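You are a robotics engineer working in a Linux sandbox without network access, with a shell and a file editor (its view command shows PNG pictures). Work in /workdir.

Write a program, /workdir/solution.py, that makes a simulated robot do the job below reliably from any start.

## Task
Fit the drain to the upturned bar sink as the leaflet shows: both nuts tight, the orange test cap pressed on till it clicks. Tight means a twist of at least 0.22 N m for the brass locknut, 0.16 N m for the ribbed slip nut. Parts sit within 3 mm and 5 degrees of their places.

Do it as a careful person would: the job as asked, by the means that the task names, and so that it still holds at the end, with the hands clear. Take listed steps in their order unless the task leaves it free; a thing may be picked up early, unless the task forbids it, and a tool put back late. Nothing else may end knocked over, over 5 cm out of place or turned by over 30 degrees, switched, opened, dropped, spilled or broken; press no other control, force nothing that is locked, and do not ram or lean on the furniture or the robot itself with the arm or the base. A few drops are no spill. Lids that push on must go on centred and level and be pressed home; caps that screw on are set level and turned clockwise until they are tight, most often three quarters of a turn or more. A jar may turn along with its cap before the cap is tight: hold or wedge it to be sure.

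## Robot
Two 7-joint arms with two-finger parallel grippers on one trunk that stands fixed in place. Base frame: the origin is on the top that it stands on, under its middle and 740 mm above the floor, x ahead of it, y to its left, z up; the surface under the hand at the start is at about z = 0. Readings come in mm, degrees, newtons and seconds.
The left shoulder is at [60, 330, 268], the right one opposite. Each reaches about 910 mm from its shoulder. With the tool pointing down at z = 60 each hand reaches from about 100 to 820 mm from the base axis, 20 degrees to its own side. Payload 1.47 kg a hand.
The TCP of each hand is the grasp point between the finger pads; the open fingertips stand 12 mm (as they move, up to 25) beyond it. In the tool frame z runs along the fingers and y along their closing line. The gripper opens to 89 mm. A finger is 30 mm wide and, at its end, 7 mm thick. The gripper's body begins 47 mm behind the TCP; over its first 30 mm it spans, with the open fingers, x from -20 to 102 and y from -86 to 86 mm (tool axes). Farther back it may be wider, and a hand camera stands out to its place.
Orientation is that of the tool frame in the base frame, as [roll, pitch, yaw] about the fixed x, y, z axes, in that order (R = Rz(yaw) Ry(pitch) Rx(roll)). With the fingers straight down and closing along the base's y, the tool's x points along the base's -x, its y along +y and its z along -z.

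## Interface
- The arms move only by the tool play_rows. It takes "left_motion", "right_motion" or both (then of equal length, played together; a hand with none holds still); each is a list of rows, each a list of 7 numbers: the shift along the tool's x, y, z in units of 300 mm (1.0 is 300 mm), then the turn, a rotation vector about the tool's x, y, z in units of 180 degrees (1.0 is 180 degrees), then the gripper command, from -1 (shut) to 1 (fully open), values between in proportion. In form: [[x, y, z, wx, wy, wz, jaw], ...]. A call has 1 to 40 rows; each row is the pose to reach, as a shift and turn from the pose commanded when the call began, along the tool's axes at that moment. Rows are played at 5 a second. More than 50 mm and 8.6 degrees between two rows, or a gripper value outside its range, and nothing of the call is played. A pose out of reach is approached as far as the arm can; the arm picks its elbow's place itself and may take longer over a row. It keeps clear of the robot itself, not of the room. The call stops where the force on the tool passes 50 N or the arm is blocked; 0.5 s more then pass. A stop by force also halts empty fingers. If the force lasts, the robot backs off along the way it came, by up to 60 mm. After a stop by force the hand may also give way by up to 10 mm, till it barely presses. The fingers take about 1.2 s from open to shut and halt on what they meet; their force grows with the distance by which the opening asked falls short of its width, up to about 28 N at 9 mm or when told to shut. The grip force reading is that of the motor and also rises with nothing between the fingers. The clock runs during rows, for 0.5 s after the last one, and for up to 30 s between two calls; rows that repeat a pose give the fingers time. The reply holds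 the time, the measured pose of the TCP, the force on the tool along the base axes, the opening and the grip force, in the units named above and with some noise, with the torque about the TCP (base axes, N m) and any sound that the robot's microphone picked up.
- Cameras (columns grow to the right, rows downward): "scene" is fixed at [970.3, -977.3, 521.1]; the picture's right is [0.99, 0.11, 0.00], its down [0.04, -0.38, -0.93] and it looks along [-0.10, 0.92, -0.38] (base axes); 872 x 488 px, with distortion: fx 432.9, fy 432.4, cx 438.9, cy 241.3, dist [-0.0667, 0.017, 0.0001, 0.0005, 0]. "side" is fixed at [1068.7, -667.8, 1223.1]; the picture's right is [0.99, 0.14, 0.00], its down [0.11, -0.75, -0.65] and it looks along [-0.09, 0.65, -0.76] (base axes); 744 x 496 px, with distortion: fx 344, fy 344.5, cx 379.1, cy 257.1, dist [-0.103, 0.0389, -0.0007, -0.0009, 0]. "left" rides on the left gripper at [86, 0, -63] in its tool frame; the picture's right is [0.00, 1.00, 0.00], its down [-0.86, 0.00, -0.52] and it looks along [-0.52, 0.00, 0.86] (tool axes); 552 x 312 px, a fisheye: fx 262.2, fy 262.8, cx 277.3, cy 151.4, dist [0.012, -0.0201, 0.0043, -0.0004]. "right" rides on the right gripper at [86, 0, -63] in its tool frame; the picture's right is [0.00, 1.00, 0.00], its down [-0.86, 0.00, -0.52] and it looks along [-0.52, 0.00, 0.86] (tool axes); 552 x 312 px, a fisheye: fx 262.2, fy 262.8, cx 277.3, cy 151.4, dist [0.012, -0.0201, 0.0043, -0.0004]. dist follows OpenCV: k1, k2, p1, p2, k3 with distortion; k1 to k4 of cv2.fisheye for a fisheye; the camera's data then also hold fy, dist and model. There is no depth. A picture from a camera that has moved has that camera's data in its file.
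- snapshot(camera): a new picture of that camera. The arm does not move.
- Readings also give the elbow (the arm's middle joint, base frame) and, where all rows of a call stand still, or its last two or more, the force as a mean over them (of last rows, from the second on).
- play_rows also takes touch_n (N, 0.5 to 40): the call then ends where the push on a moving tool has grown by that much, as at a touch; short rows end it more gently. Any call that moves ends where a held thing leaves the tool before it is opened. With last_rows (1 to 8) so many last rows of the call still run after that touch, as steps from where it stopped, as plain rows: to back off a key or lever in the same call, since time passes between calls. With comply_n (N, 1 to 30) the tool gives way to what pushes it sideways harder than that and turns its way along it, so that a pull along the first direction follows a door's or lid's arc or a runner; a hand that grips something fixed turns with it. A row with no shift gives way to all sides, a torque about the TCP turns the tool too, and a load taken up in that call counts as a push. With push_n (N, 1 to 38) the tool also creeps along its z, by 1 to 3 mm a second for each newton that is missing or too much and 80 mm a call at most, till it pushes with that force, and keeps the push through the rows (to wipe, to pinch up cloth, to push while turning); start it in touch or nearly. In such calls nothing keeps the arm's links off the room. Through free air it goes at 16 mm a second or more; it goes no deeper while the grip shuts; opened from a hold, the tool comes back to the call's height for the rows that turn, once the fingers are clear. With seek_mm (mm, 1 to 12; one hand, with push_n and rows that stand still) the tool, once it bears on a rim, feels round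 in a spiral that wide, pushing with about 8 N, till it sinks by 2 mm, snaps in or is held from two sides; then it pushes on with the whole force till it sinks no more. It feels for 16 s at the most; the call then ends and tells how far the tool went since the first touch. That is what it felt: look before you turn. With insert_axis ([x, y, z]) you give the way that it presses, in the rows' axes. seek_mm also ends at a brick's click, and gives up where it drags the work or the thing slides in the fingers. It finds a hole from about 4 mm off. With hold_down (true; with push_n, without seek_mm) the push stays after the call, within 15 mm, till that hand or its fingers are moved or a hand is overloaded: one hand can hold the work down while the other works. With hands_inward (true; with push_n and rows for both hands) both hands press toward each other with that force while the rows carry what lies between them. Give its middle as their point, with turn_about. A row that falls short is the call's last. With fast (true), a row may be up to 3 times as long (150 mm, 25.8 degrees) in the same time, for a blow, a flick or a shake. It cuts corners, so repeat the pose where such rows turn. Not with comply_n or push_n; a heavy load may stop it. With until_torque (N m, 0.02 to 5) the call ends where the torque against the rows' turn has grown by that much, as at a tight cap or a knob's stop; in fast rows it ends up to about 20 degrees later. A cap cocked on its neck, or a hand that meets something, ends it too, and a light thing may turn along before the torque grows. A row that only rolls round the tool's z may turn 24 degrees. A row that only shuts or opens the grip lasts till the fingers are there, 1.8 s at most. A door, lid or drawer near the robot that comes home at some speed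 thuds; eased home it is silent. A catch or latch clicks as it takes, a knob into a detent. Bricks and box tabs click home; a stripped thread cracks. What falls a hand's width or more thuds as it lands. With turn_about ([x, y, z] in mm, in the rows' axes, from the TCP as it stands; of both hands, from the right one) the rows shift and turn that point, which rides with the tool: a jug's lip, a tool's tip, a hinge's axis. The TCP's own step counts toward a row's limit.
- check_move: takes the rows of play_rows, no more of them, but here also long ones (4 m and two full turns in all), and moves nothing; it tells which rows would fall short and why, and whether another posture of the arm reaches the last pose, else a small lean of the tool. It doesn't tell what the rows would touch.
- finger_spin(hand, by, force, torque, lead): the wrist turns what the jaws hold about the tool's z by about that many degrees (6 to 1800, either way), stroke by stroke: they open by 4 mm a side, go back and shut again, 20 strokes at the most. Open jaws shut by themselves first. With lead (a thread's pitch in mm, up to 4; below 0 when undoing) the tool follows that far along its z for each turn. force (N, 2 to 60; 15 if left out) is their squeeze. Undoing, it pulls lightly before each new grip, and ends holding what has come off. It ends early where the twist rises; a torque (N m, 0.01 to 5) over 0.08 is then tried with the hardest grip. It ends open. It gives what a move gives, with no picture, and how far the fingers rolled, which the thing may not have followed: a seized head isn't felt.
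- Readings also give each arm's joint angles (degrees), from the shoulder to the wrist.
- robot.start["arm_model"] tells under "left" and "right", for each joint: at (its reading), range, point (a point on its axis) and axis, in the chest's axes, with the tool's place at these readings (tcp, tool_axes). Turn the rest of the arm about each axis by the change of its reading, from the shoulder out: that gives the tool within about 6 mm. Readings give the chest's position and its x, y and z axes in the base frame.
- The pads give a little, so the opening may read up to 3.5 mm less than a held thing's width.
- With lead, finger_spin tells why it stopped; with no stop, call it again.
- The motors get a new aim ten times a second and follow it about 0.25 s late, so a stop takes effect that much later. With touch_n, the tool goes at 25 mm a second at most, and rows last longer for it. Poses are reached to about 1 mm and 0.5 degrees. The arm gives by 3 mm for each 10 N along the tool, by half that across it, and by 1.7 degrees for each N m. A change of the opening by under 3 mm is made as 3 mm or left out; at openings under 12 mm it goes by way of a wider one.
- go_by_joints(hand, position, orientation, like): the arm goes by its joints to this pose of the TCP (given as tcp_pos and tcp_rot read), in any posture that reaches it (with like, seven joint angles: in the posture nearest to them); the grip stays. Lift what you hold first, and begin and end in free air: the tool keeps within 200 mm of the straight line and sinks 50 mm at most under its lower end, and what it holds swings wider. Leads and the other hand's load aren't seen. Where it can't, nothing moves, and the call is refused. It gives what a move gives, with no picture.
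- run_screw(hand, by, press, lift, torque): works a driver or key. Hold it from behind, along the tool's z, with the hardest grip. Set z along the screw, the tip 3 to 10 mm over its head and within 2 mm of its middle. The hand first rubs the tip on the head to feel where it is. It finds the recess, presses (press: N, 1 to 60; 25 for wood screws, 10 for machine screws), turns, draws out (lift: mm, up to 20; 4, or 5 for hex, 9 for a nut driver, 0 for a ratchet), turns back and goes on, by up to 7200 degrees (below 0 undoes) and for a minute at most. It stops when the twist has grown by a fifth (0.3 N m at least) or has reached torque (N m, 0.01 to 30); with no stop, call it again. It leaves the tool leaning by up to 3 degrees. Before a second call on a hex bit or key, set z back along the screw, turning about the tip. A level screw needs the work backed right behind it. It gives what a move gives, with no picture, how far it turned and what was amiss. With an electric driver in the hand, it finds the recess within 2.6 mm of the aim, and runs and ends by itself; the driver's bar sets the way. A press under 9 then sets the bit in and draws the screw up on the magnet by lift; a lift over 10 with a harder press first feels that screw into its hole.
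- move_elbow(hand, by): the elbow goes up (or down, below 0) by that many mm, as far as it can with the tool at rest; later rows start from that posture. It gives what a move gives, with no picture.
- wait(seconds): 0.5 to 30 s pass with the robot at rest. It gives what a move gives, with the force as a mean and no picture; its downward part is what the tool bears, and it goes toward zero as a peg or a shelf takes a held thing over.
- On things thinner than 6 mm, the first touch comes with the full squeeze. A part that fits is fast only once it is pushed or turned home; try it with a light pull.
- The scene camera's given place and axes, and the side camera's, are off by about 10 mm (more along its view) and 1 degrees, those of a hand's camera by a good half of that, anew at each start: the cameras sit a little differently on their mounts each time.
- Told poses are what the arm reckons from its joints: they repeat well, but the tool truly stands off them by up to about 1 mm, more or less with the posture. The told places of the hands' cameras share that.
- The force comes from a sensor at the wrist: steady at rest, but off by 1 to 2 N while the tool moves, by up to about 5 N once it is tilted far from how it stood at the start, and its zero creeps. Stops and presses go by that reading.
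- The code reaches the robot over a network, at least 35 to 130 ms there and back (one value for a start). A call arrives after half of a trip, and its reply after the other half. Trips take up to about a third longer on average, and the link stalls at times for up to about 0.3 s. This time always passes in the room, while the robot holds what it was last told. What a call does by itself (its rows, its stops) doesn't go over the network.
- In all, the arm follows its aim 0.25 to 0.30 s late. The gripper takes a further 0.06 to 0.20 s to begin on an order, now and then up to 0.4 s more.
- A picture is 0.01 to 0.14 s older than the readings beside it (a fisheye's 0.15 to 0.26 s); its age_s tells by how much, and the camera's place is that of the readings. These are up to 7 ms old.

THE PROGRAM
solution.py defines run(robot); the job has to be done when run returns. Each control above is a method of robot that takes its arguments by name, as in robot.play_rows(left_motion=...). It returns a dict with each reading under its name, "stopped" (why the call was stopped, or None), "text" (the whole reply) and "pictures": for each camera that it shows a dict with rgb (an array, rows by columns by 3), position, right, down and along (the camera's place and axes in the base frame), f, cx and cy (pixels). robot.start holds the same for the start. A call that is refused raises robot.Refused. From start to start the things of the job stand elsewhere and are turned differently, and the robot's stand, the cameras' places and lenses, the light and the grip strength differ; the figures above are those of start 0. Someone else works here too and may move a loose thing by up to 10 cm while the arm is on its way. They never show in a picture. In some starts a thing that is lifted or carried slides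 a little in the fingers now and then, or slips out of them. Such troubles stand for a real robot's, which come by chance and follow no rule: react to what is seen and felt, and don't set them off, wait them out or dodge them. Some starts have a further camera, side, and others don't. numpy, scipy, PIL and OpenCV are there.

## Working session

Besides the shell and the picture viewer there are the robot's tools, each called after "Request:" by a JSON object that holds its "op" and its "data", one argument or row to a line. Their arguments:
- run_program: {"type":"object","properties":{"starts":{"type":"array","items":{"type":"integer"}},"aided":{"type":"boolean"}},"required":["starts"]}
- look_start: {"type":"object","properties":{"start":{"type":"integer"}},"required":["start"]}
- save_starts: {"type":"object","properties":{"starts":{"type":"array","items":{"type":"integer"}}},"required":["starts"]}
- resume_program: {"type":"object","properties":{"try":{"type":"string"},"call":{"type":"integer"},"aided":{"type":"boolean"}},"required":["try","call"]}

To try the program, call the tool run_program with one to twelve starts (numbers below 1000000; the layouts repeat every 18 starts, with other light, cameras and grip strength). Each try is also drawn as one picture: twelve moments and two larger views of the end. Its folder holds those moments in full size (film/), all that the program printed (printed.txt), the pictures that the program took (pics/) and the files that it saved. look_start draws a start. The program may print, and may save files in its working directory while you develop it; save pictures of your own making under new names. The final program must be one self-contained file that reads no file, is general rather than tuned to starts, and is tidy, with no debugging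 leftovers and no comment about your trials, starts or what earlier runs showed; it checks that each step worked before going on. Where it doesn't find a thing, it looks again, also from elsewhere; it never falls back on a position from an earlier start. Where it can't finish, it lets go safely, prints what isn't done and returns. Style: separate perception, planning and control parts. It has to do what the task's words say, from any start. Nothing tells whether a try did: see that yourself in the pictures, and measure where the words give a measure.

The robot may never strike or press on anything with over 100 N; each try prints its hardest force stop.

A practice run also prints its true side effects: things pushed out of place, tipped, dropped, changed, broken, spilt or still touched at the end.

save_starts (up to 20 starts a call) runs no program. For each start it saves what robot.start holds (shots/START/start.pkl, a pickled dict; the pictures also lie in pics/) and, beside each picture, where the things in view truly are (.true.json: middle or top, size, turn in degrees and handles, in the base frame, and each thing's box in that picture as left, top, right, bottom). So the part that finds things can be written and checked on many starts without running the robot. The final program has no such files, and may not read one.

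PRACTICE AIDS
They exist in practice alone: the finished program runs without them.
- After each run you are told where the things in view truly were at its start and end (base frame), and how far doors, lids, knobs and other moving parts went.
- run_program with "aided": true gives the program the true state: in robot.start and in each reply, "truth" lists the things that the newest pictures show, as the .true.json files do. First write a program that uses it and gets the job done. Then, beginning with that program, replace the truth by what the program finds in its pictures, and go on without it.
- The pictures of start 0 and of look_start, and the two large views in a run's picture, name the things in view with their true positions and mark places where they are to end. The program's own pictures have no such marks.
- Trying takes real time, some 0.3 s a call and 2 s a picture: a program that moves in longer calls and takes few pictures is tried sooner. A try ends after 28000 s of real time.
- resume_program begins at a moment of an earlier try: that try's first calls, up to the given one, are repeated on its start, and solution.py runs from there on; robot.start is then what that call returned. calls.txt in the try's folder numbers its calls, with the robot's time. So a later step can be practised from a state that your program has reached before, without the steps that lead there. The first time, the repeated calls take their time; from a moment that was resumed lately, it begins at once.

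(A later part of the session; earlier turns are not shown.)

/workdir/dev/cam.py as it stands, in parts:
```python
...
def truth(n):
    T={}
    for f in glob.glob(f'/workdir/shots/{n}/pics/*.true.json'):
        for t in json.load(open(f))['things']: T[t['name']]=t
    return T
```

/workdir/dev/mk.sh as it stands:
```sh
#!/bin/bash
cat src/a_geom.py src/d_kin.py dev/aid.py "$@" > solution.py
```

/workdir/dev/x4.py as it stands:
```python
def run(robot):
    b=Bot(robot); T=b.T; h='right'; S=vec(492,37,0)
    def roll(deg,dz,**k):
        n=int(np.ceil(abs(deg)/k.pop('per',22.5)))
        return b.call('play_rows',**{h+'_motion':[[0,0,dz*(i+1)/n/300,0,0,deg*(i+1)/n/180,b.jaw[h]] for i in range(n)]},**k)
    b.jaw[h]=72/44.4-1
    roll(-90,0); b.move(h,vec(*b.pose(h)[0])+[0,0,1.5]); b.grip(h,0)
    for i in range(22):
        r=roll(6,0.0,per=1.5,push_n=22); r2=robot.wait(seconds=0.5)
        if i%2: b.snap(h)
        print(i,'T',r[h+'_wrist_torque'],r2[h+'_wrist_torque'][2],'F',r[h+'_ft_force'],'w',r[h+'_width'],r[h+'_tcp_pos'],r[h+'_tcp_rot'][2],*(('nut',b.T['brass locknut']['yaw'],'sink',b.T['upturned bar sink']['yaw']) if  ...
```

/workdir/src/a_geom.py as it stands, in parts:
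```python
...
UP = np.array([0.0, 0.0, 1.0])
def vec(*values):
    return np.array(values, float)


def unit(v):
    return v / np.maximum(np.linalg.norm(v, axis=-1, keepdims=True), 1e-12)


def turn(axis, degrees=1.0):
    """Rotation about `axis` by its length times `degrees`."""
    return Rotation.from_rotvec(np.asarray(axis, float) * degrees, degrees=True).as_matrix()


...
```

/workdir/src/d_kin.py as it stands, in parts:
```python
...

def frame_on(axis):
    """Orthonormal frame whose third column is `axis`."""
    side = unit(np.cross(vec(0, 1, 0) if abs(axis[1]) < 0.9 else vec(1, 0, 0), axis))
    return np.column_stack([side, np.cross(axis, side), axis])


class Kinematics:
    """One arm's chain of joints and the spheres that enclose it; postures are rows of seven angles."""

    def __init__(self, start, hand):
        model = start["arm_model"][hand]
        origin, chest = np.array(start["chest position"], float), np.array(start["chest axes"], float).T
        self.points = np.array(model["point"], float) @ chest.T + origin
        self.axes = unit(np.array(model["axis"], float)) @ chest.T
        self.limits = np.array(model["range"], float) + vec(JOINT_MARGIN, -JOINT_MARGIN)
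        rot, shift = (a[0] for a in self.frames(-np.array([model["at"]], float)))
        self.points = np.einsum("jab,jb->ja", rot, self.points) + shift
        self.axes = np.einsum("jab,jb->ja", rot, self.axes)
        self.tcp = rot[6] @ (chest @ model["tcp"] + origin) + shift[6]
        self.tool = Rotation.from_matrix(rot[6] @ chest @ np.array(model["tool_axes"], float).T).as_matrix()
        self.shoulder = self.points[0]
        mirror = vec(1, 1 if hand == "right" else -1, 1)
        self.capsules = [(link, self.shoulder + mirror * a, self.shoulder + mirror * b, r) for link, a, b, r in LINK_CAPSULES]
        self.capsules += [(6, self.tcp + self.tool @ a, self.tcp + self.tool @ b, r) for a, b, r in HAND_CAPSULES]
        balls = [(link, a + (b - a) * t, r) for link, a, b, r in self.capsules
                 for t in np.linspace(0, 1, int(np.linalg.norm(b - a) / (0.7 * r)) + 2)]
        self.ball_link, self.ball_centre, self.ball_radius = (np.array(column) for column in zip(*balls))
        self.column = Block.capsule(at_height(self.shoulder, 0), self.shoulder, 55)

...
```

```bash
cd /workdir; python3 - <<'E'
s=open('src/d_kin.py').read()
i=s.index('def frame_on'); j=s.index('class Kinematics')
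fo=s[i:j]; s=s[:i]+s[j:]
open('src/d_kin.py','w').write(s)
open('src/a_geom.py','a').write('\n\n'+fo.rstrip()+'\n')
E
cat > src/b_parts.py <<'E'


class Shape:
    """A solid of revolution. The profile (radius, height) runs anticlockwise; `flats` makes the outside a polygon."""
    CELL = 0.2

    def __init__(self, profile, flats=0):
        self.profile, self.flats = np.array(profile, float), flats
        self.radius = self.profile[:, 0].max()
        self.low, self.high = self.profile[:, 1].min(), self.profile[:, 1].max()
        along = unit(np.roll(self.profile, -1, axis=0) - self.profile)
        self.normals = np.column_stack([along[:, 1], -along[:, 0]])
        self.section = np.zeros((int((self.high - self.low) / self.CELL) + 3, int(self.radius / self.CELL) + 3), np.uint8)
        cv2.fillPoly(self.section, [np.round((self.profile - (0, self.low)) / self.CELL + (0, 1)).astype(np.int32)], 1)
        self.section = ndimage.binary_erosion(self.section)

    def contains(self, points):
        column = np.hypot(points[..., 0], points[..., 1]) / self.CELL + 0.5
        row = (points[..., 2] - self.low) / self.CELL + 1.5
        rows, columns = self.section.shape
        return self.section[np.clip(row, 0, rows - 1).astype(int), np.minimum(column, columns - 1).astype(int)]

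    def hides(self, points, eye):
        """Whether the solid stands between each point and the eye, all in its own frame."""
        ray = unit(eye - points)
        middle = vec(0, 0, (self.low + self.high) / 2)
        reach = np.hypot(self.radius, (self.high - self.low) / 2)
        depths = np.sum((middle - points) * ray, axis=1)[:, None] + np.arange(-reach, reach, 0.9)
        return np.any(self.contains(points[:, None] + ray[:, None] * depths[..., None]) & (depths > 0.6), axis=1)

    def ring(self, radius, height, angles):
        """Points round the axis and the level directions that the surface faces there."""
        facing = angles
        if self.flats and radius == self.radius:
            pitch = 2 * np.pi / self.flats
            facing = (np.floor(angles / pitch) + 0.5) * pitch
            radius = radius / np.cos(angles - facing)
        points = np.column_stack([radius * np.cos(angles), radius * np.sin(angles), np.full(len(angles), height)])
        return points, np.column_stack([np.cos(facing), np.sin(facing), np.zeros(len(angles))])

    def edges(self, eye):
        """Edges seen from the eye: points, tangents, and the outward direction where they end the silhouette."""
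        found = []
        angles = np.radians(np.arange(3.75, 360, 7.5))
        for i, (radius, height) in enumerate(self.profile):
            if radius > 0:
                points, out = self.ring(radius, height, angles)
                before, after = (out * n[0] + UP * n[1] for n in self.normals[[i - 1, i]])
                seen = [np.sum((eye - points) * n, axis=1) > 0 for n in (before, after)]
                outward = (before + after) * (seen[0] != seen[1])[:, None]
                found.append([a[seen[0] | seen[1]] for a in (points, np.cross(UP, out), outward)])
            next_radius, next_height = self.profile[(i + 1) % len(self.profile)]
            distance = np.hypot(eye[0], eye[1])
            if not self.flats and radius == next_radius and next_height - height > 4 and distance > 1.2 * radius:
                grazing = np.arctan2(eye[1], eye[0]) + np.arccos(radius / distance) * vec(-1, 1)
                for level in np.arange(height + 1.5, next_height - 1, 2.0):
                    points, out = self.ring(radius, level, grazing)
                    found.append([points, np.tile(UP, (2, 1)), out])
        points, tangents, outward = (np.vstack(column) for column in zip(*found))
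        seen = ~self.hides(points, eye)
        return points[seen], tangents[seen], outward[seen]

    def surface(self, eye):
        """Points spread over the outer faces that the eye sees."""
        found = []
        angles = np.radians(np.arange(7.5, 360, 15))
        for a, b, normal in zip(self.profile, np.roll(self.profile, -1, axis=0), self.normals):
            count = int(np.linalg.norm(b - a) / 8) + 1
            if normal[0] > -0.5 and np.linalg.norm(b - a) > 2.2:
                for t in (np.arange(count) + 0.5) / count:
                    points, out = self.ring(*(a + (b - a) * t), angles)
                    found.append(points[np.sum(unit(eye - points) * (out * normal[0] + UP * normal[1]), axis=1) > 0.3])
        points = np.vstack(found)
        return points[~self.hides(points, eye)]


@dataclass
class Pose:
    """Where a part is: its middle, and its axes as columns (the third points up once it is fitted)."""
    centre: np.ndarray
    axes: np.ndarray = field(default_factory=lambda: np.eye(3))

    @property
    def axis(self):
        return self.axes[:, 2]

    @property
    def tilt(self):
        return float(np.degrees(np.arccos(np.clip(self.axis[2], -1, 1))))

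    def place(self, points):
        return points @ self.axes.T + self.centre

    def local(self, points):
        return (points - self.centre) @ self.axes

    def nudged(self, change):
        """Shifted by the first three numbers and turned by the last three (degrees), both in the base frame."""
        return Pose(self.centre + change[:3], turn(change[3:6]) @ self.axes)

    def within(self, frame):
        return Pose(frame.local(self.centre), frame.axes.T @ self.axes)

    def carried_by(self, frame):
        return Pose(frame.place(self.centre), frame.axes @ self.axes)


def fingertip(opening):
    """How far the fingertips stand beyond the TCP: they swing on 55 mm links."""
    return np.sqrt(55.0 ** 2 - (opening / 2 - 9.0) ** 2) - 30.0


def finger_balls(opening):
    """Centres (tool frame) and radii of spheres that fill the fingers and their links."""
    tip, balls = fingertip(opening), []
    for side, x in itertools.product((-1, 1), (-11, -4, 4, 11)):
        balls += [(x, side * (opening / 2 + r), tip - back, r) for back, r in ((3.5, 3.5), (9, 4), (15, 4.5), (22, 5), (30, 6), (40, 7))]
        balls += [(x / 2, side * (opening / 2 + out), tip - back, 12) for out, back in ((14, 50), (20, 64))]
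    balls = np.array(balls)
    return balls[:, :3], balls[:, 3]
E
cat > src/c_view.py <<'E'


class View:
    """One picture with its lens, the camera's place, and the fingers that may hide things in it."""

    def __init__(self, picture, tool=None, opening=None):
        self.image = picture["rgb"].astype(np.float32)
        self.focal = vec(picture["f"], picture.get("fy", picture["f"]))
        self.middle = vec(picture["cx"], picture["cy"])
        self.dist = np.array(picture["dist"], float)
        self.fisheye = picture["model"] == "fisheye"
        axes = np.column_stack([picture["right"], picture["down"], picture["along"]])
        self.told = self.frame = Pose(np.array(picture["position"], float), Rotation.from_matrix(axes).as_matrix())
        self.tool, self.opening = tool, opening
        smooth = cv2.GaussianBlur(self.image, (0, 0), 0.6)
        self.slope = [cv2.Scharr(smooth, cv2.CV_32F, *order, scale=1 / 32) for order in ((1, 0), (0, 1))]
        self.light = cv2.GaussianBlur(self.image.mean(axis=2), (0, 0), 3)

    def remount(self, mount):
        """Correct the told place of the camera by a shift and a turn in its own axes."""
        self.frame = Pose(np.zeros(3)).nudged(mount).carried_by(self.told)
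        return self

    def project(self, points):
        local = self.frame.local(points)
        off = np.hypot(local[..., 0], local[..., 1]) + 1e-9
        if self.fisheye:
            angle = np.minimum(np.arctan2(off, local[..., 2]), 1.5)
            spread = angle * np.polyval([*self.dist[::-1], 1], angle ** 2)
        else:
            slope = np.minimum(off / np.maximum(local[..., 2], 1e-6), 2.0)
            spread = slope * np.polyval([self.dist[4], self.dist[1], self.dist[0], 1], slope ** 2)
        return local[..., :2] * (spread / off)[..., None] * self.focal + self.middle

    def shows(self, points):
        """Whether each point lies in the picture and is not behind a finger."""
        pixels = self.project(points)
        inside = np.all((pixels > 2) & (pixels < vec(*self.image.shape[1::-1]) - 3), axis=-1)
        if self.fisheye:
            inside &= np.linalg.norm(pixels - self.middle, axis=-1) < self.image.shape[1] * 0.5 - 6
        if self.tool is not None:
            centres, radii = finger_balls(self.opening)
            centres, rays = self.tool.place(centres) - self.frame.centre, points - self.frame.centre
            lengths = np.linalg.norm(rays, axis=-1, keepdims=True)
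            along = np.minimum(rays / lengths @ centres.T, lengths)
            squared = np.sum(centres ** 2, axis=1) + along ** 2 - 2 * along * (rays / lengths @ centres.T)
            inside &= np.all(squared > (radii + 1.0) ** 2, axis=-1)
        return inside

    def edge_strength(self, pixels, normals):
        """Contrast across the given directions; `pixels` has a row of samples for each direction."""
        across = sum(sample(s, pixels) * normals[:, None, i, None] for i, s in enumerate(self.slope))
        return np.linalg.norm(across, axis=-1)


def sample(image, pixels):
    pixels = np.atleast_2d(pixels).astype(np.float32)
    values = cv2.remap(image, pixels.reshape(len(pixels), -1, 2), None, cv2.INTER_LINEAR, borderMode=cv2.BORDER_REPLICATE)
    return values.reshape(pixels.shape[:-1] + image.shape[2:])


class Outline:
    """The edges of a shape as they should appear in a view."""

    def __init__(self, shape, pose, view, others=()):
        points, tangents, outward = shape.edges(pose.local(view.frame.centre))
        seen = unobstructed(pose.place(points), view, others)
        self.view, self.points = view, points[seen]
        self.pixels = view.project(pose.place(self.points))
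        along = unit(view.project(pose.place(self.points + 0.1 * tangents[seen])) - self.pixels)
        self.normals = np.column_stack([along[:, 1], -along[:, 0]])
        self.outer = np.linalg.norm(outward[seen], axis=1) > 0
        out = view.project(pose.place(self.points + 0.1 * outward[seen])) - self.pixels
        self.normals[np.sum(out * self.normals, axis=1) < 0] *= -1

    def nearest_edges(self, reach):
        """Offset (pixels) along each normal to the best edge within reach, and a weight for it."""
        steps = np.arange(-reach - 0.5, reach + 0.6, 0.5)
        strength = self.view.edge_strength(self.pixels[:, None] + self.normals[:, None] * steps[:, None], self.normals)
        left, middle, right = strength[:, :-2], strength[:, 1:-1], strength[:, 2:]
        peaks = middle * (middle >= left) * (middle > right)
        best = np.argmax(np.sqrt(peaks) * np.exp(-(steps[1:-1] / reach) ** 2), axis=1)
        a, b, c, height = (v[np.arange(len(best)), best] for v in (left, middle, right, peaks))
        offsets = steps[1:-1][best] + 0.25 * np.clip((c - a) / np.maximum(2 * b - a - c, 1e-3), -1, 1)
        return offsets, self.saturate(height[:, None], self.pixels[:, None])[:, 0]

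    def saturate(self, strength, pixels):
        contrast = (strength / (sample(self.view.light, pixels) + 25.0)) ** 2
        return contrast / (contrast + 0.05 ** 2)

    def support(self, shifts):
        """Mean edge evidence (0 to 1) for the outline moved by each shift in the picture."""
        pixels = self.pixels[:, None] + shifts
        return self.saturate(self.view.edge_strength(pixels, self.normals), pixels).mean(axis=0)

    def agreement(self):
        """Share of the outline that lies on edges of the picture."""
        offsets, weights = self.nearest_edges(2.0)
        return float(np.mean(weights * np.exp(-(offsets / 0.9) ** 2)))


def unobstructed(points, view, others):
    seen = view.shows(points)
    for shape, pose in others:
        seen &= ~shape.hides(pose.local(points), pose.local(view.frame.centre))
    return seen


def fit(shape, pose, views, slack, others=(), mount=None, reaches=(4, 3, 2, 1.5, 1.5)):
    """The pose that lays the shape's edges on those of the views.

    `slack` is how far each of the six coordinates may stray (mm, degrees). With `mount`, the
    camera's mount is fitted too, and corrected in place.
    """
    slack = np.array([*slack, *(() if mount is None else (5, 5, 5, 0.6, 0.6, 0.6))], float)
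    state = np.array([*np.zeros(6), *(() if mount is None else mount)])

    def misses(values):
        moved = pose.nudged(values)
        for view in views if mount is not None else ():
            view.remount(values[6:])
        return np.concatenate([np.sum((o.view.project(moved.place(o.points)) - o.pixels) * o.normals, axis=1) for o in outlines])

    for reach in reaches:
        outlines = [o for o in (Outline(shape, pose.nudged(state), view, others) for view in views) if len(o.points) > 8]
        if not outlines:
            break
        offsets, weights = (np.concatenate(column) for column in zip(*(o.nearest_edges(reach) for o in outlines)))
        jacobian = np.column_stack([misses(state + 0.05 * step) / 0.05 for step in np.eye(len(state))])
        change = np.zeros(len(state))
        for scale in (reach, reach / 2, reach / 3, reach / 4):
            trust = weights / (1 + ((jacobian @ change - offsets) / scale) ** 2) ** 2
            normal = jacobian.T * trust @ jacobian + np.diag(slack ** -2)
            change = np.linalg.solve(normal, jacobian.T @ (trust * offsets) - state / slack ** 2)
        state = state + change
        misses(state)
    if mount is not None:
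        mount[:] = state[6:]
    return pose.nudged(state)


def slide_onto(shape, pose, view, reach, others=()):
    """The pose, moved level by up to `reach` mm, at which the outline finds most edges."""
    outline = Outline(shape, pose, view, others)
    if len(outline.points) < 12:
        return pose
    step = np.linalg.norm(pose.centre - view.frame.centre) / view.focal[0]
    grid = np.arange(-reach, reach + step, step)
    moves = np.array([(x, y, 0) for x in grid for y in grid if np.hypot(x, y) <= reach])
    support = outline.support(view.project(pose.centre + moves) - view.project(pose.centre))
    return Pose(pose.centre + moves[np.argmax(support)], pose.axes)
E
cat > dev/lib.py <<'E'
import sys,pickle,glob,json,time
sys.path.insert(0,'/workdir/dev')
for f in sorted(glob.glob('/workdir/src/[a-y]_*.py')): exec(compile(open(f).read(),f,'exec'))
from cam import start,truth
np.set_printoptions(precision=2,suppress=True,linewidth=200)
def rpy(r): return Rotation.from_euler('xyz', r, degrees=True).as_matrix()
def load(f,hand=None):
    d=pickle.load(open(f,'rb')); r=d['read']; hand=hand or f.split('_')[-1][:-4]
    v=View(d['pic'],Pose(vec(*r[hand+'_tcp_pos']),rpy(r[hand+'_tcp_rot'])),r[hand+'_width']) if hand in('left','right') else View(d['pic'])
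    v.truth={t['name']:t for t in r.get('truth',[])}
    return v
def draw(view,items,size=150,scale=3,at=None,text=None):
    c=view.project(items[0][1].centre if at is None else at).round().astype(int); h=size//2
    im=cv2.copyMakeBorder(view.image.astype(np.uint8),400,400,400,400,0)[c[1]+400-h:c[1]+400+h,c[0]+400-h:c[0]+400+h]
    im=cv2.resize(im,None,fx=scale,fy=scale,interpolation=cv2.INTER_CUBIC)
    for k,(sh,po) in enumerate(items):
        o=Outline(sh,po,view,[it for j,it in enumerate(items) if j!=k])
        for p,ou in zip(o.pixels,o.outer):
            q=(p-c+h+0.5)*scale-0.5; cv2.circle(im,tuple(int(round(x*4)) for x in q),4,(0,255,0) if ou else (0,255,255),-1,cv2.LINE_AA,2)
    im=im[::-1,::-1].copy()
    if text: cv2.putText(im,text,(3,12),0,0.42,(255,255,0),1)
    return im
def sheet(ims,cols,out='/workdir/pics/m.png'):
    ims=list(ims)
    while len(ims)%cols: ims.append(ims[0]*0)
    cv2.imwrite(out,np.vstack([np.hstack(ims[i:i+cols]) for i in range(0,len(ims),cols)])[...,::-1])
def fit_profile(make,vals,items,its=5,others=()):
    """items: list of (pose,views,slack); fits profile values jointly with the poses"""
    vals=np.array(vals,float); items=[list(i) for i in items]
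    for it in range(its):
        sh=make(*vals); rows=[];rhs=[];W=[]; n=len(vals); N=n+6*len(items); P=np.zeros(N); P[:n]=0.3
        for k,I in enumerate(items):
            I[0]=fit(sh,I[0],I[1],I[2],others,reaches=(2,1.5)); P[n+6*k:n+6*k+6]=np.array(I[2],float)**-2
            for v in I[1]:
                o=Outline(sh,I[0],v,others)
                if len(o.points)<9: continue
                off,w=o.nearest_edges(2 if it<2 else 1.5); J=np.zeros((len(off),N))
                r=np.hypot(o.points[:,0],o.points[:,1]); 
                rr=r.copy()
                if sh.flats: rr=np.minimum(r,sh.radius)
                d=np.abs(rr[:,None]-sh.profile[:,0])*100+np.abs(o.points[:,2,None]-sh.profile[:,1]); vi=d.argmin(1); onv=d.min(1)<0.01
                for a in range(n):
                    dp=(make(*(vals+0.05*np.eye(n)[a])).profile-sh.profile)[vi]; dp[~onv,1]=0
                    q=o.points+np.column_stack([o.points[:,:2]/r[:,None]*dp[:,:1],dp[:,1]])
                    J[:,a]=np.sum((v.project(I[0].place(q))-o.pixels)*o.normals,1)/0.05
                for a in range(6): J[:,n+6*k+a]=np.sum((v.project(I[0].nudged(0.05*np.eye(6)[a]).place(o.points))-o.pixels)*o.normals,1)/0.05
                rows.append(J);rhs.append(off);W.append(w/(1+(off/0.7)**2)**2)
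        J=np.vstack(rows);y=np.concatenate(rhs);w=np.concatenate(W)
        x=np.linalg.solve(J.T*w@J+np.diag(P),J.T@(w*y)); vals+=x[:n]
        for k,I in enumerate(items): I[0]=I[0].nudged(x[n+6*k:n+6*k+6])
    return vals,[I[0] for I in items]
E
cat > dev/f1.py <<'E'
exec(open('/workdir/dev/lib.py').read())
V=[load(f'runs/004_start0/p_{i:03d}_right.pkl') for i in range(1,8)]
mk=lambda rb,rt,rn,rl,z1,z2,z3: Shape([(rb,-40),(rl,-40),(rl,z3),(rn,z2),(rn,z1),(rt,z1),(rt,0),(rb,0)])
vals=[15,20,18,22.5,-10,-19,-25]; sh=mk(*vals); mount=np.zeros(6); pose=Pose(vec(492,37,140))
# per view slide, then mount from the centres
P=[fit(sh,slide_onto(sh,pose,v,14),[v],(5,5,3,.01,.01,.01)) for v in V]
for p in P: print(p.centre)
px=[v.project(p.centre) for v,p in zip(V,P)]
r=least_squares(lambda x:np.r_[np.concatenate([v.remount(x[:6]).project(vec(x[6],x[7],140))-q for v,q in zip(V,px)]),x[:6]/vec(5,5,5,.6,.6,.6)*0.3],np.r_[np.zeros(6),492,37])
print(r.x,r.fun); mount=r.x[:6].copy(); pose=Pose(vec(*r.x[6:],140)); [v.remount(mount) for v in V]
for it in range(3):
    t=time.time(); pose=fit(sh,pose,V,(5,5,.01,.01,.01,.01),mount=mount); print(time.time()-t,mount,pose.centre)
    vals,_=fit_profile(mk,vals,[(pose,V,(5,5,.01,.01,.01,.01))]); sh=mk(*vals); print(vals)
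print([round(Outline(sh,pose,v).agreement(),2) for v in V])
for v in V: print(fit(sh,pose,[v],(5,5,.01,.01,.01,.01)).centre-pose.centre,fit(sh,pose,[v],(5,5,5,.01,.01,.01)).centre-pose.centre)
sheet([draw(v,[(sh,pose)],at=pose.centre-[0,0,15]) for v in V],4)
np.save('dev/mount_r0.npy',mount)
E
python3 dev/f1.py
```

```text
[493.78  41.52 133.6 ]
[493.53  41.87 133.62]
[496.22  34.2  134.03]
[495.91  34.85 132.63]
[488.95  31.71 134.54]
[489.68  32.15 134.24]
[488.1   44.33 134.63]
[ -4.77   2.37  -7.92   0.43  -0.07  -0.06 491.16  36.96] [ 0.56  0.13 -0.15 -0.72 -0.11 -0.32  0.26  1.01 -0.4   0.09 -0.03 -0.26 -0.13  0.04 -0.29  0.14 -0.47  0.21 -0.03 -0.03]
0.09714746475219727 [-5.36  1.48 -8.75  0.1   0.13 -0.01] [491.25  36.88 140.  ]
[ 15.11  19.73  17.42  22.58 -10.74 -18.27 -24.45]
0.09605765342712402 [-5.38  1.04 -8.74 -0.02  0.12  0.05] [491.23  36.76 140.  ]
[ 15.16  19.58  17.6   22.59 -11.26 -17.02 -24.31]
0.09304189682006836 [-5.25  0.97 -8.62 -0.04  0.09  0.02] [491.25  36.79 140.  ]
[ 15.17  19.49  17.97  22.6  -11.55 -15.8  -24.09]
[0.58, 0.53, 0.62, 0.33, 0.61, 0.58, 0.56]
[-0.11 -0.18 -0.  ] [ 0.   -0.18 -0.23]
[0.27 0.1  0.  ] [0.13 0.11 0.16]
[ 0.04 -0.02 -0.  ] [ 0.04 -0.13 -0.24]
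[-0.35  1.01 -0.  ] [-0.32  0.69 -0.44]
[-0.03 -0.15  0.  ] [ 0.02 -0.14  0.12]
[-0.01  0.17  0.  ] [0.42 0.24 0.52]
[-0.16 -0.06 -0.  ] [ 0.21  1.02 -0.74]
```

View /workdir/pics/m.png

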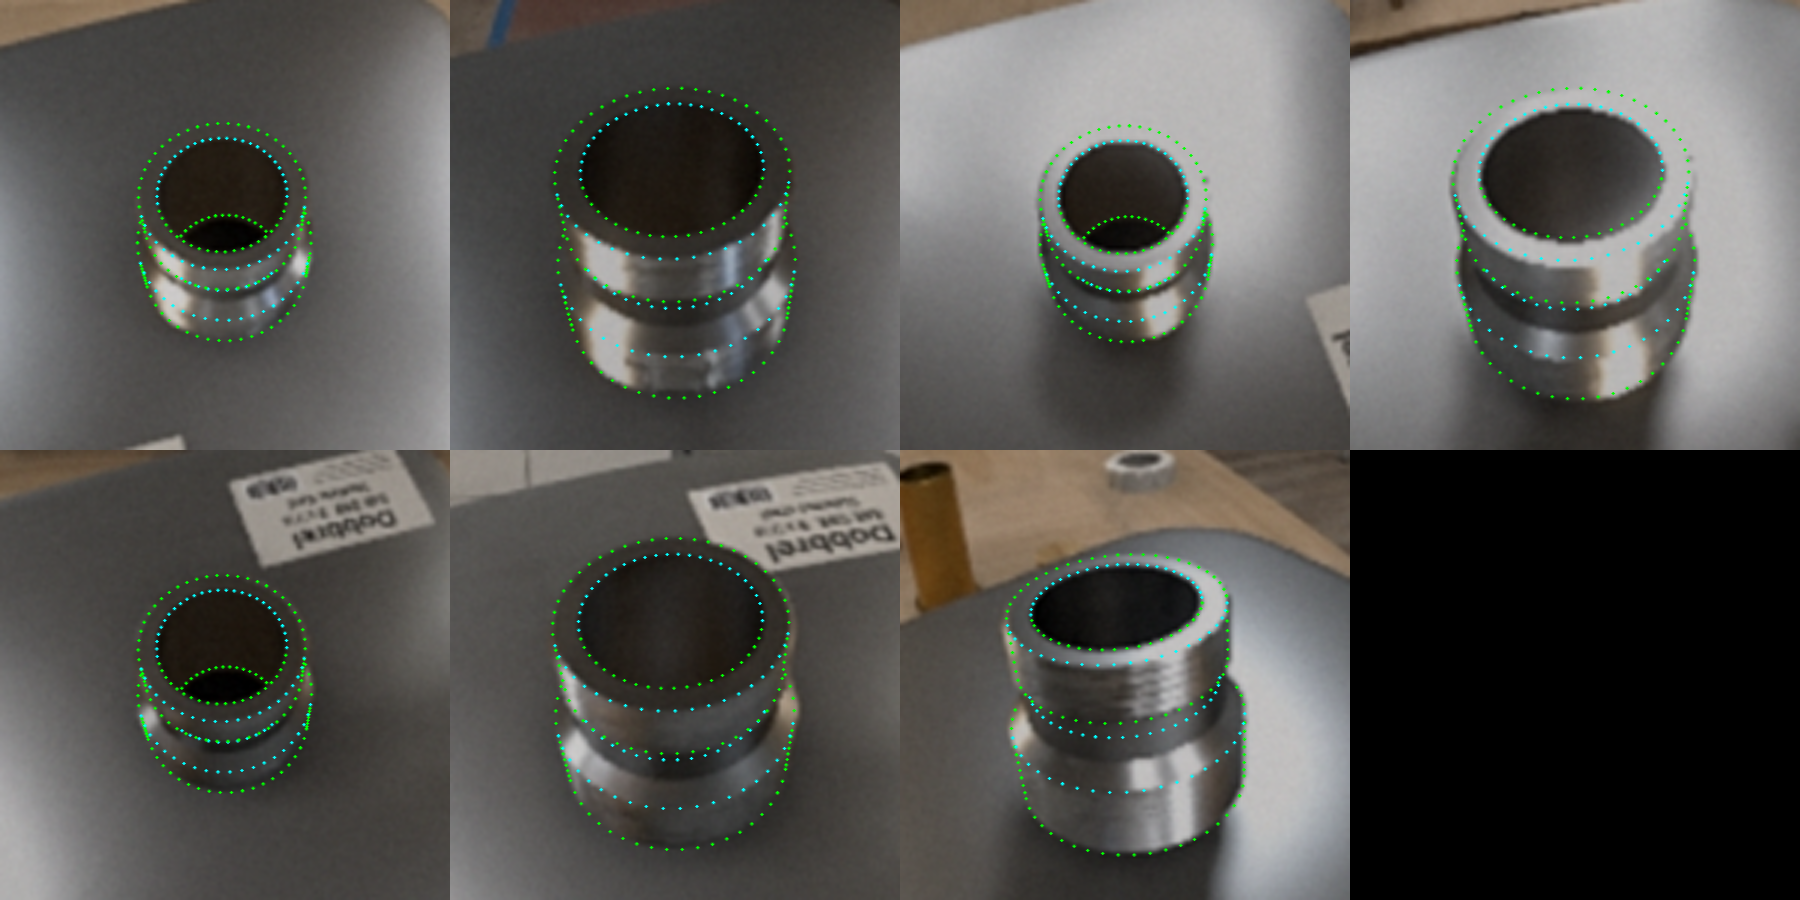

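```bash
cd /workdir; cat > dev/f2.py <<'E'
exec(open('/workdir/dev/lib.py').read())
mount=np.load('dev/mount_r0.npy'); ims=[]
V=[load(f'runs/004_start0/p_{i:03d}_right.pkl').remount(mount) for i in (1,2,3,5,6,7)]
mk=lambda rb,rt,rn,rl,z1,z2,z3: Shape([(rb,-40),(rl,-40),(rl,z3),(rn,z2),(rn,z1),(rt,z1),(rt,0),(rb,0)])
vals=[15,19.5,17.5,22.5,-11.5,-20.5,-24.5]; pose=Pose(vec(491.3,36.8,140)); FL=(.01,.01,.01)
for it in range(2):
    pose=fit(mk(*vals),pose,V,(5,5,.01,*FL),mount=mount); vals,_=fit_profile(mk,vals,[(pose,V,(5,5,.01,*FL))]); print('spigot',vals,mount)
ims.append(draw(V[-1],[(mk(*vals),pose)]))
T=truth(0)
V=[load(f'runs/004_start0/p_{i:03d}_right.pkl').remount(mount) for i in range(8,14)]
for n,h,vs,fl in (('brass locknut',5.5,V[:2],8),('friction ring',1,V[2:4],0),('rubber gasket',2,V[4:],0)):
    mk=lambda ri,ro: Shape([(ri,-h),(ro,-h),(ro,h),(ri,h)],fl); vals=[23.5,28.6 if fl else 30]
    p=Pose(vec(*T[n]['centre']),turn(UP,T[n]['yaw'])); p=slide_onto(mk(*vals),p,vs[0],4); p=fit(mk(*vals),p,vs,(3,3,3,1,1,3))
    vals,P=fit_profile(mk,vals,[(p,vs,(3,3,3,1,1,3))]); print(n,vals,P[0].centre,P[0].tilt,T[n]['centre']); ims.append(draw(vs[1],[(mk(*vals),P[0])],180,2.5))
V=[load(f'runs/006_start0/p_{i:03d}_left.pkl') for i in range(3,12)]
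mkw=lambda ri,rs,rf,hf,rc,hc: Shape([(ri,-6.25),(rc,-6.25),(rs,-hc),(rs,-hf),(rf,-hf),(rf,hf),(rs,hf),(rs,hc),(rc,6.25),(ri,6.25)])
mks=lambda rh,ro,ri,zs: Shape([(ri,-8.5),(ro,-8.5),(ro,8.5),(rh,8.5),(rh,zs),(ri,zs)])
vw=[10.7,13.5,19,1.25,12.3,4.5]; vs_=[16.5,24.5,20.5,6]
pw=Pose(vec(474,485,6.25)); ps=Pose(vec(633,443,8.5))
px=[v.project(fit(s,slide_onto(s,p,v,14),[v],(5,5,6,*FL)).centre) for s,p,vv in((mkw(*vw),pw,V[:3]),(mks(*vs_),ps,V[3:6])) for v in vv]
r=least_squares(lambda x:np.r_[np.concatenate([v.remount(x[:6]).project(vec(*x[6:8],6.25) if i<3 else vec(*x[8:10],8.5))-q for i,(v,q) in enumerate(zip(V,px))]),x[:6]/vec(5,5,5,.6,.6,.6)*0.3],np.r_[np.zeros(6),474,485,633,443])
print(r.x,r.fun); ml=r.x[:6].copy(); [v.remount(ml) for v in V]; pw=Pose(vec(*r.x[6:8],6.25)); ps=Pose(vec(*r.x[8:10],8.5)); np.save('dev/mount_l0.npy',ml)
vw,P=fit_profile(mkw,vw,[(pw,[v],(3,3,.3,*FL)) for v in V[:3]]); print('washer',vw,[p.centre for p in P]); ims+=[draw(v,[(mkw(*vw),p)],90,5) for v,p in zip(V[1:3],P[1:])]
vs_,P=fit_profile(mks,vs_,[(ps,[v],(3,3,.3,*FL)) for v in V[3:6]]); print('slip',vs_,[p.centre for p in P]); ims+=[draw(v,[(mks(*vs_),p)],150,3) for v,p in zip(V[4:6],P[1:])]
sheet(ims,4)
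E
python3 dev/f2.py
```

```text
spigot [ 15.11  19.39  16.41  22.47 -11.55 -22.56 -24.06] [-5.31  1.24 -8.04  0.05  0.12  0.02]
spigot [ 15.1   19.37  15.72  22.48 -11.58 -23.05 -23.86] [-5.2   1.25 -7.98  0.05  0.08  0.03]
brass locknut [23.03 28.44] [ 450.97 -254.99   26.55] 0.5470452074608322 [452.0, -255.0, 27.0]
friction ring [23.46 29.72] [ 542.99 -307.69   21.93] 0.47044420224895506 [544.0, -308.0, 22.0]
rubber gasket [23.56 29.65] [ 607.61 -223.56   22.76] 0.43852064546478936 [609.0, -223.0, 23.0]
[  4.11  -5.24  -6.87  -0.13   0.28   0.02 474.03 484.23 632.12 443.43] [ 0.21  0.69  0.03 -0.23  0.44 -0.11 -0.22 -0.65 -0.05  0.34 -0.39 -0.02  0.25 -0.31 -0.41 -0.06  0.14  0.01]
washer [10.49 13.46 19.14  1.22 12.2   4.67] [array([472.94, 484.46,   5.93]), array([474.25, 484.88,   6.24]), array([473.76, 485.12,   6.34])]
slip [16.96 24.52 21.84  5.39] [array([631.54, 443.34,   8.81]), array([632.18, 443.39,   8.65]), array([632.24, 443.03,   8.66])]
```

View /workdir/pics/m.png

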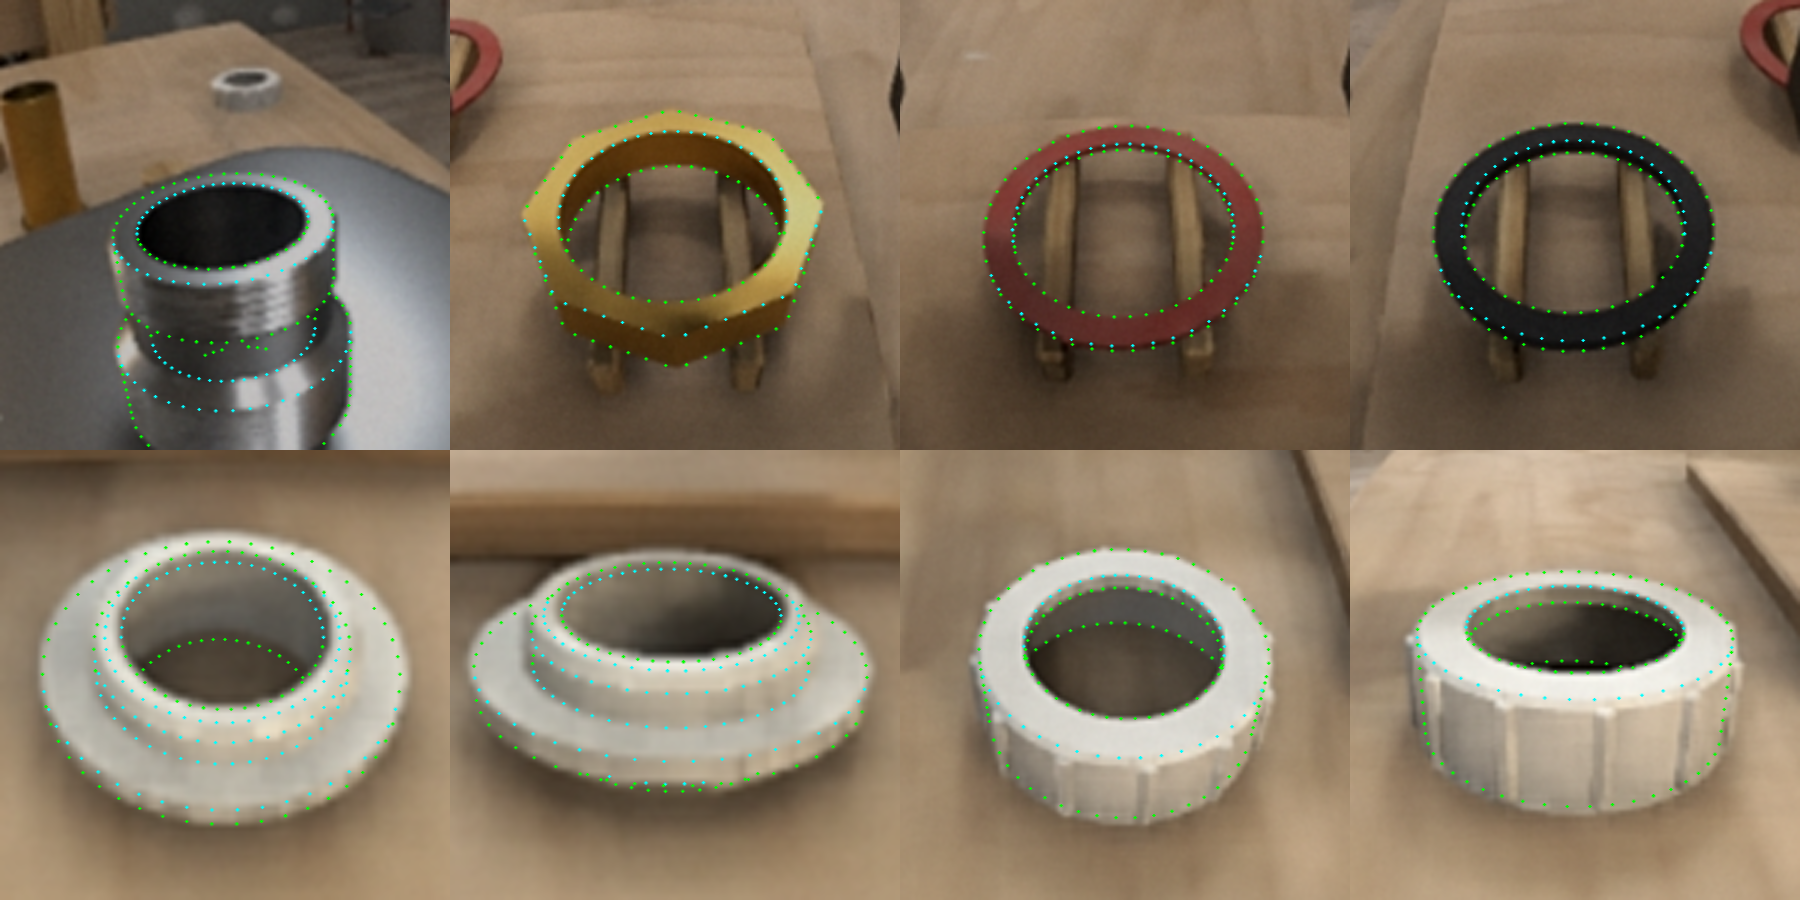

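```bash
cd /workdir; cat > dev/f3.py <<'E'
exec(open('/workdir/dev/lib.py').read())
ml=np.load('dev/mount_l0.npy'); FL=(.01,.01,.01)
V=[load(f'runs/006_start0/p_{i:03d}_left.pkl').remount(ml) for i in range(3,12)]
mkw=lambda ri,rs,rf,f0,f1,rc,hc,b: Shape([(ri,b),(rs,b),(rs,f0),(rf,f0),(rf,f1),(rs,f1),(rs,hc),(rc,6.25),(ri,6.25)])
vw=[10.7,13.5,19,-2.25,0.25,12,4.2,-6.25]; pw=Pose(vec(474,484.5,6.25))
vw,P=fit_profile(mkw,vw,[(slide_onto(mkw(*vw),pw,v,2),[v],(3,3,2,*FL)) for v in V[:3]],its=8); print('washer',vw,[p.centre for p in P]); ims=[draw(v,[(mkw(*vw),p)],90,5) for v,p in zip(V[:3],P)]
mkt=lambda ri,ro,rf,zf: Shape([(ri,-37.5),(rf,-37.5),(rf,zf),(ro,zf),(ro,37.5),(ri,37.5)])
vt=[14.7,15.9,19,-36]; pt=Pose(vec(472,310,46.5)); W=V[6:9]
I=[(fit(mkt(*vt),slide_onto(mkt(*vt),pt,v,5),[v],(3,3,1,*FL)),[v],(3,3,1,*FL)) for v in W]
vt,P=fit_profile(mkt,vt,I,its=8); print('tail',vt,[p.centre for p in P]); ims+=[draw(v,[(mkt(*vt),p)],180,2.5) for v,p in zip(W,P)]
sheet(ims,3)
E
python3 dev/f3.py
```

```text
washer [10.88 14.1  19.29 -1.31  1.11 10.89  4.54 -5.82] [array([476.01, 484.29,   8.02]), array([474.09, 486.25,   8.82]), array([473.85, 486.03,   7.36])]
tail [ 14.33  15.97  19.48 -36.37] [array([473.29, 309.53,  49.1 ]), array([471.99, 311.56,  47.97]), array([471.94, 311.72,  47.78])]
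```

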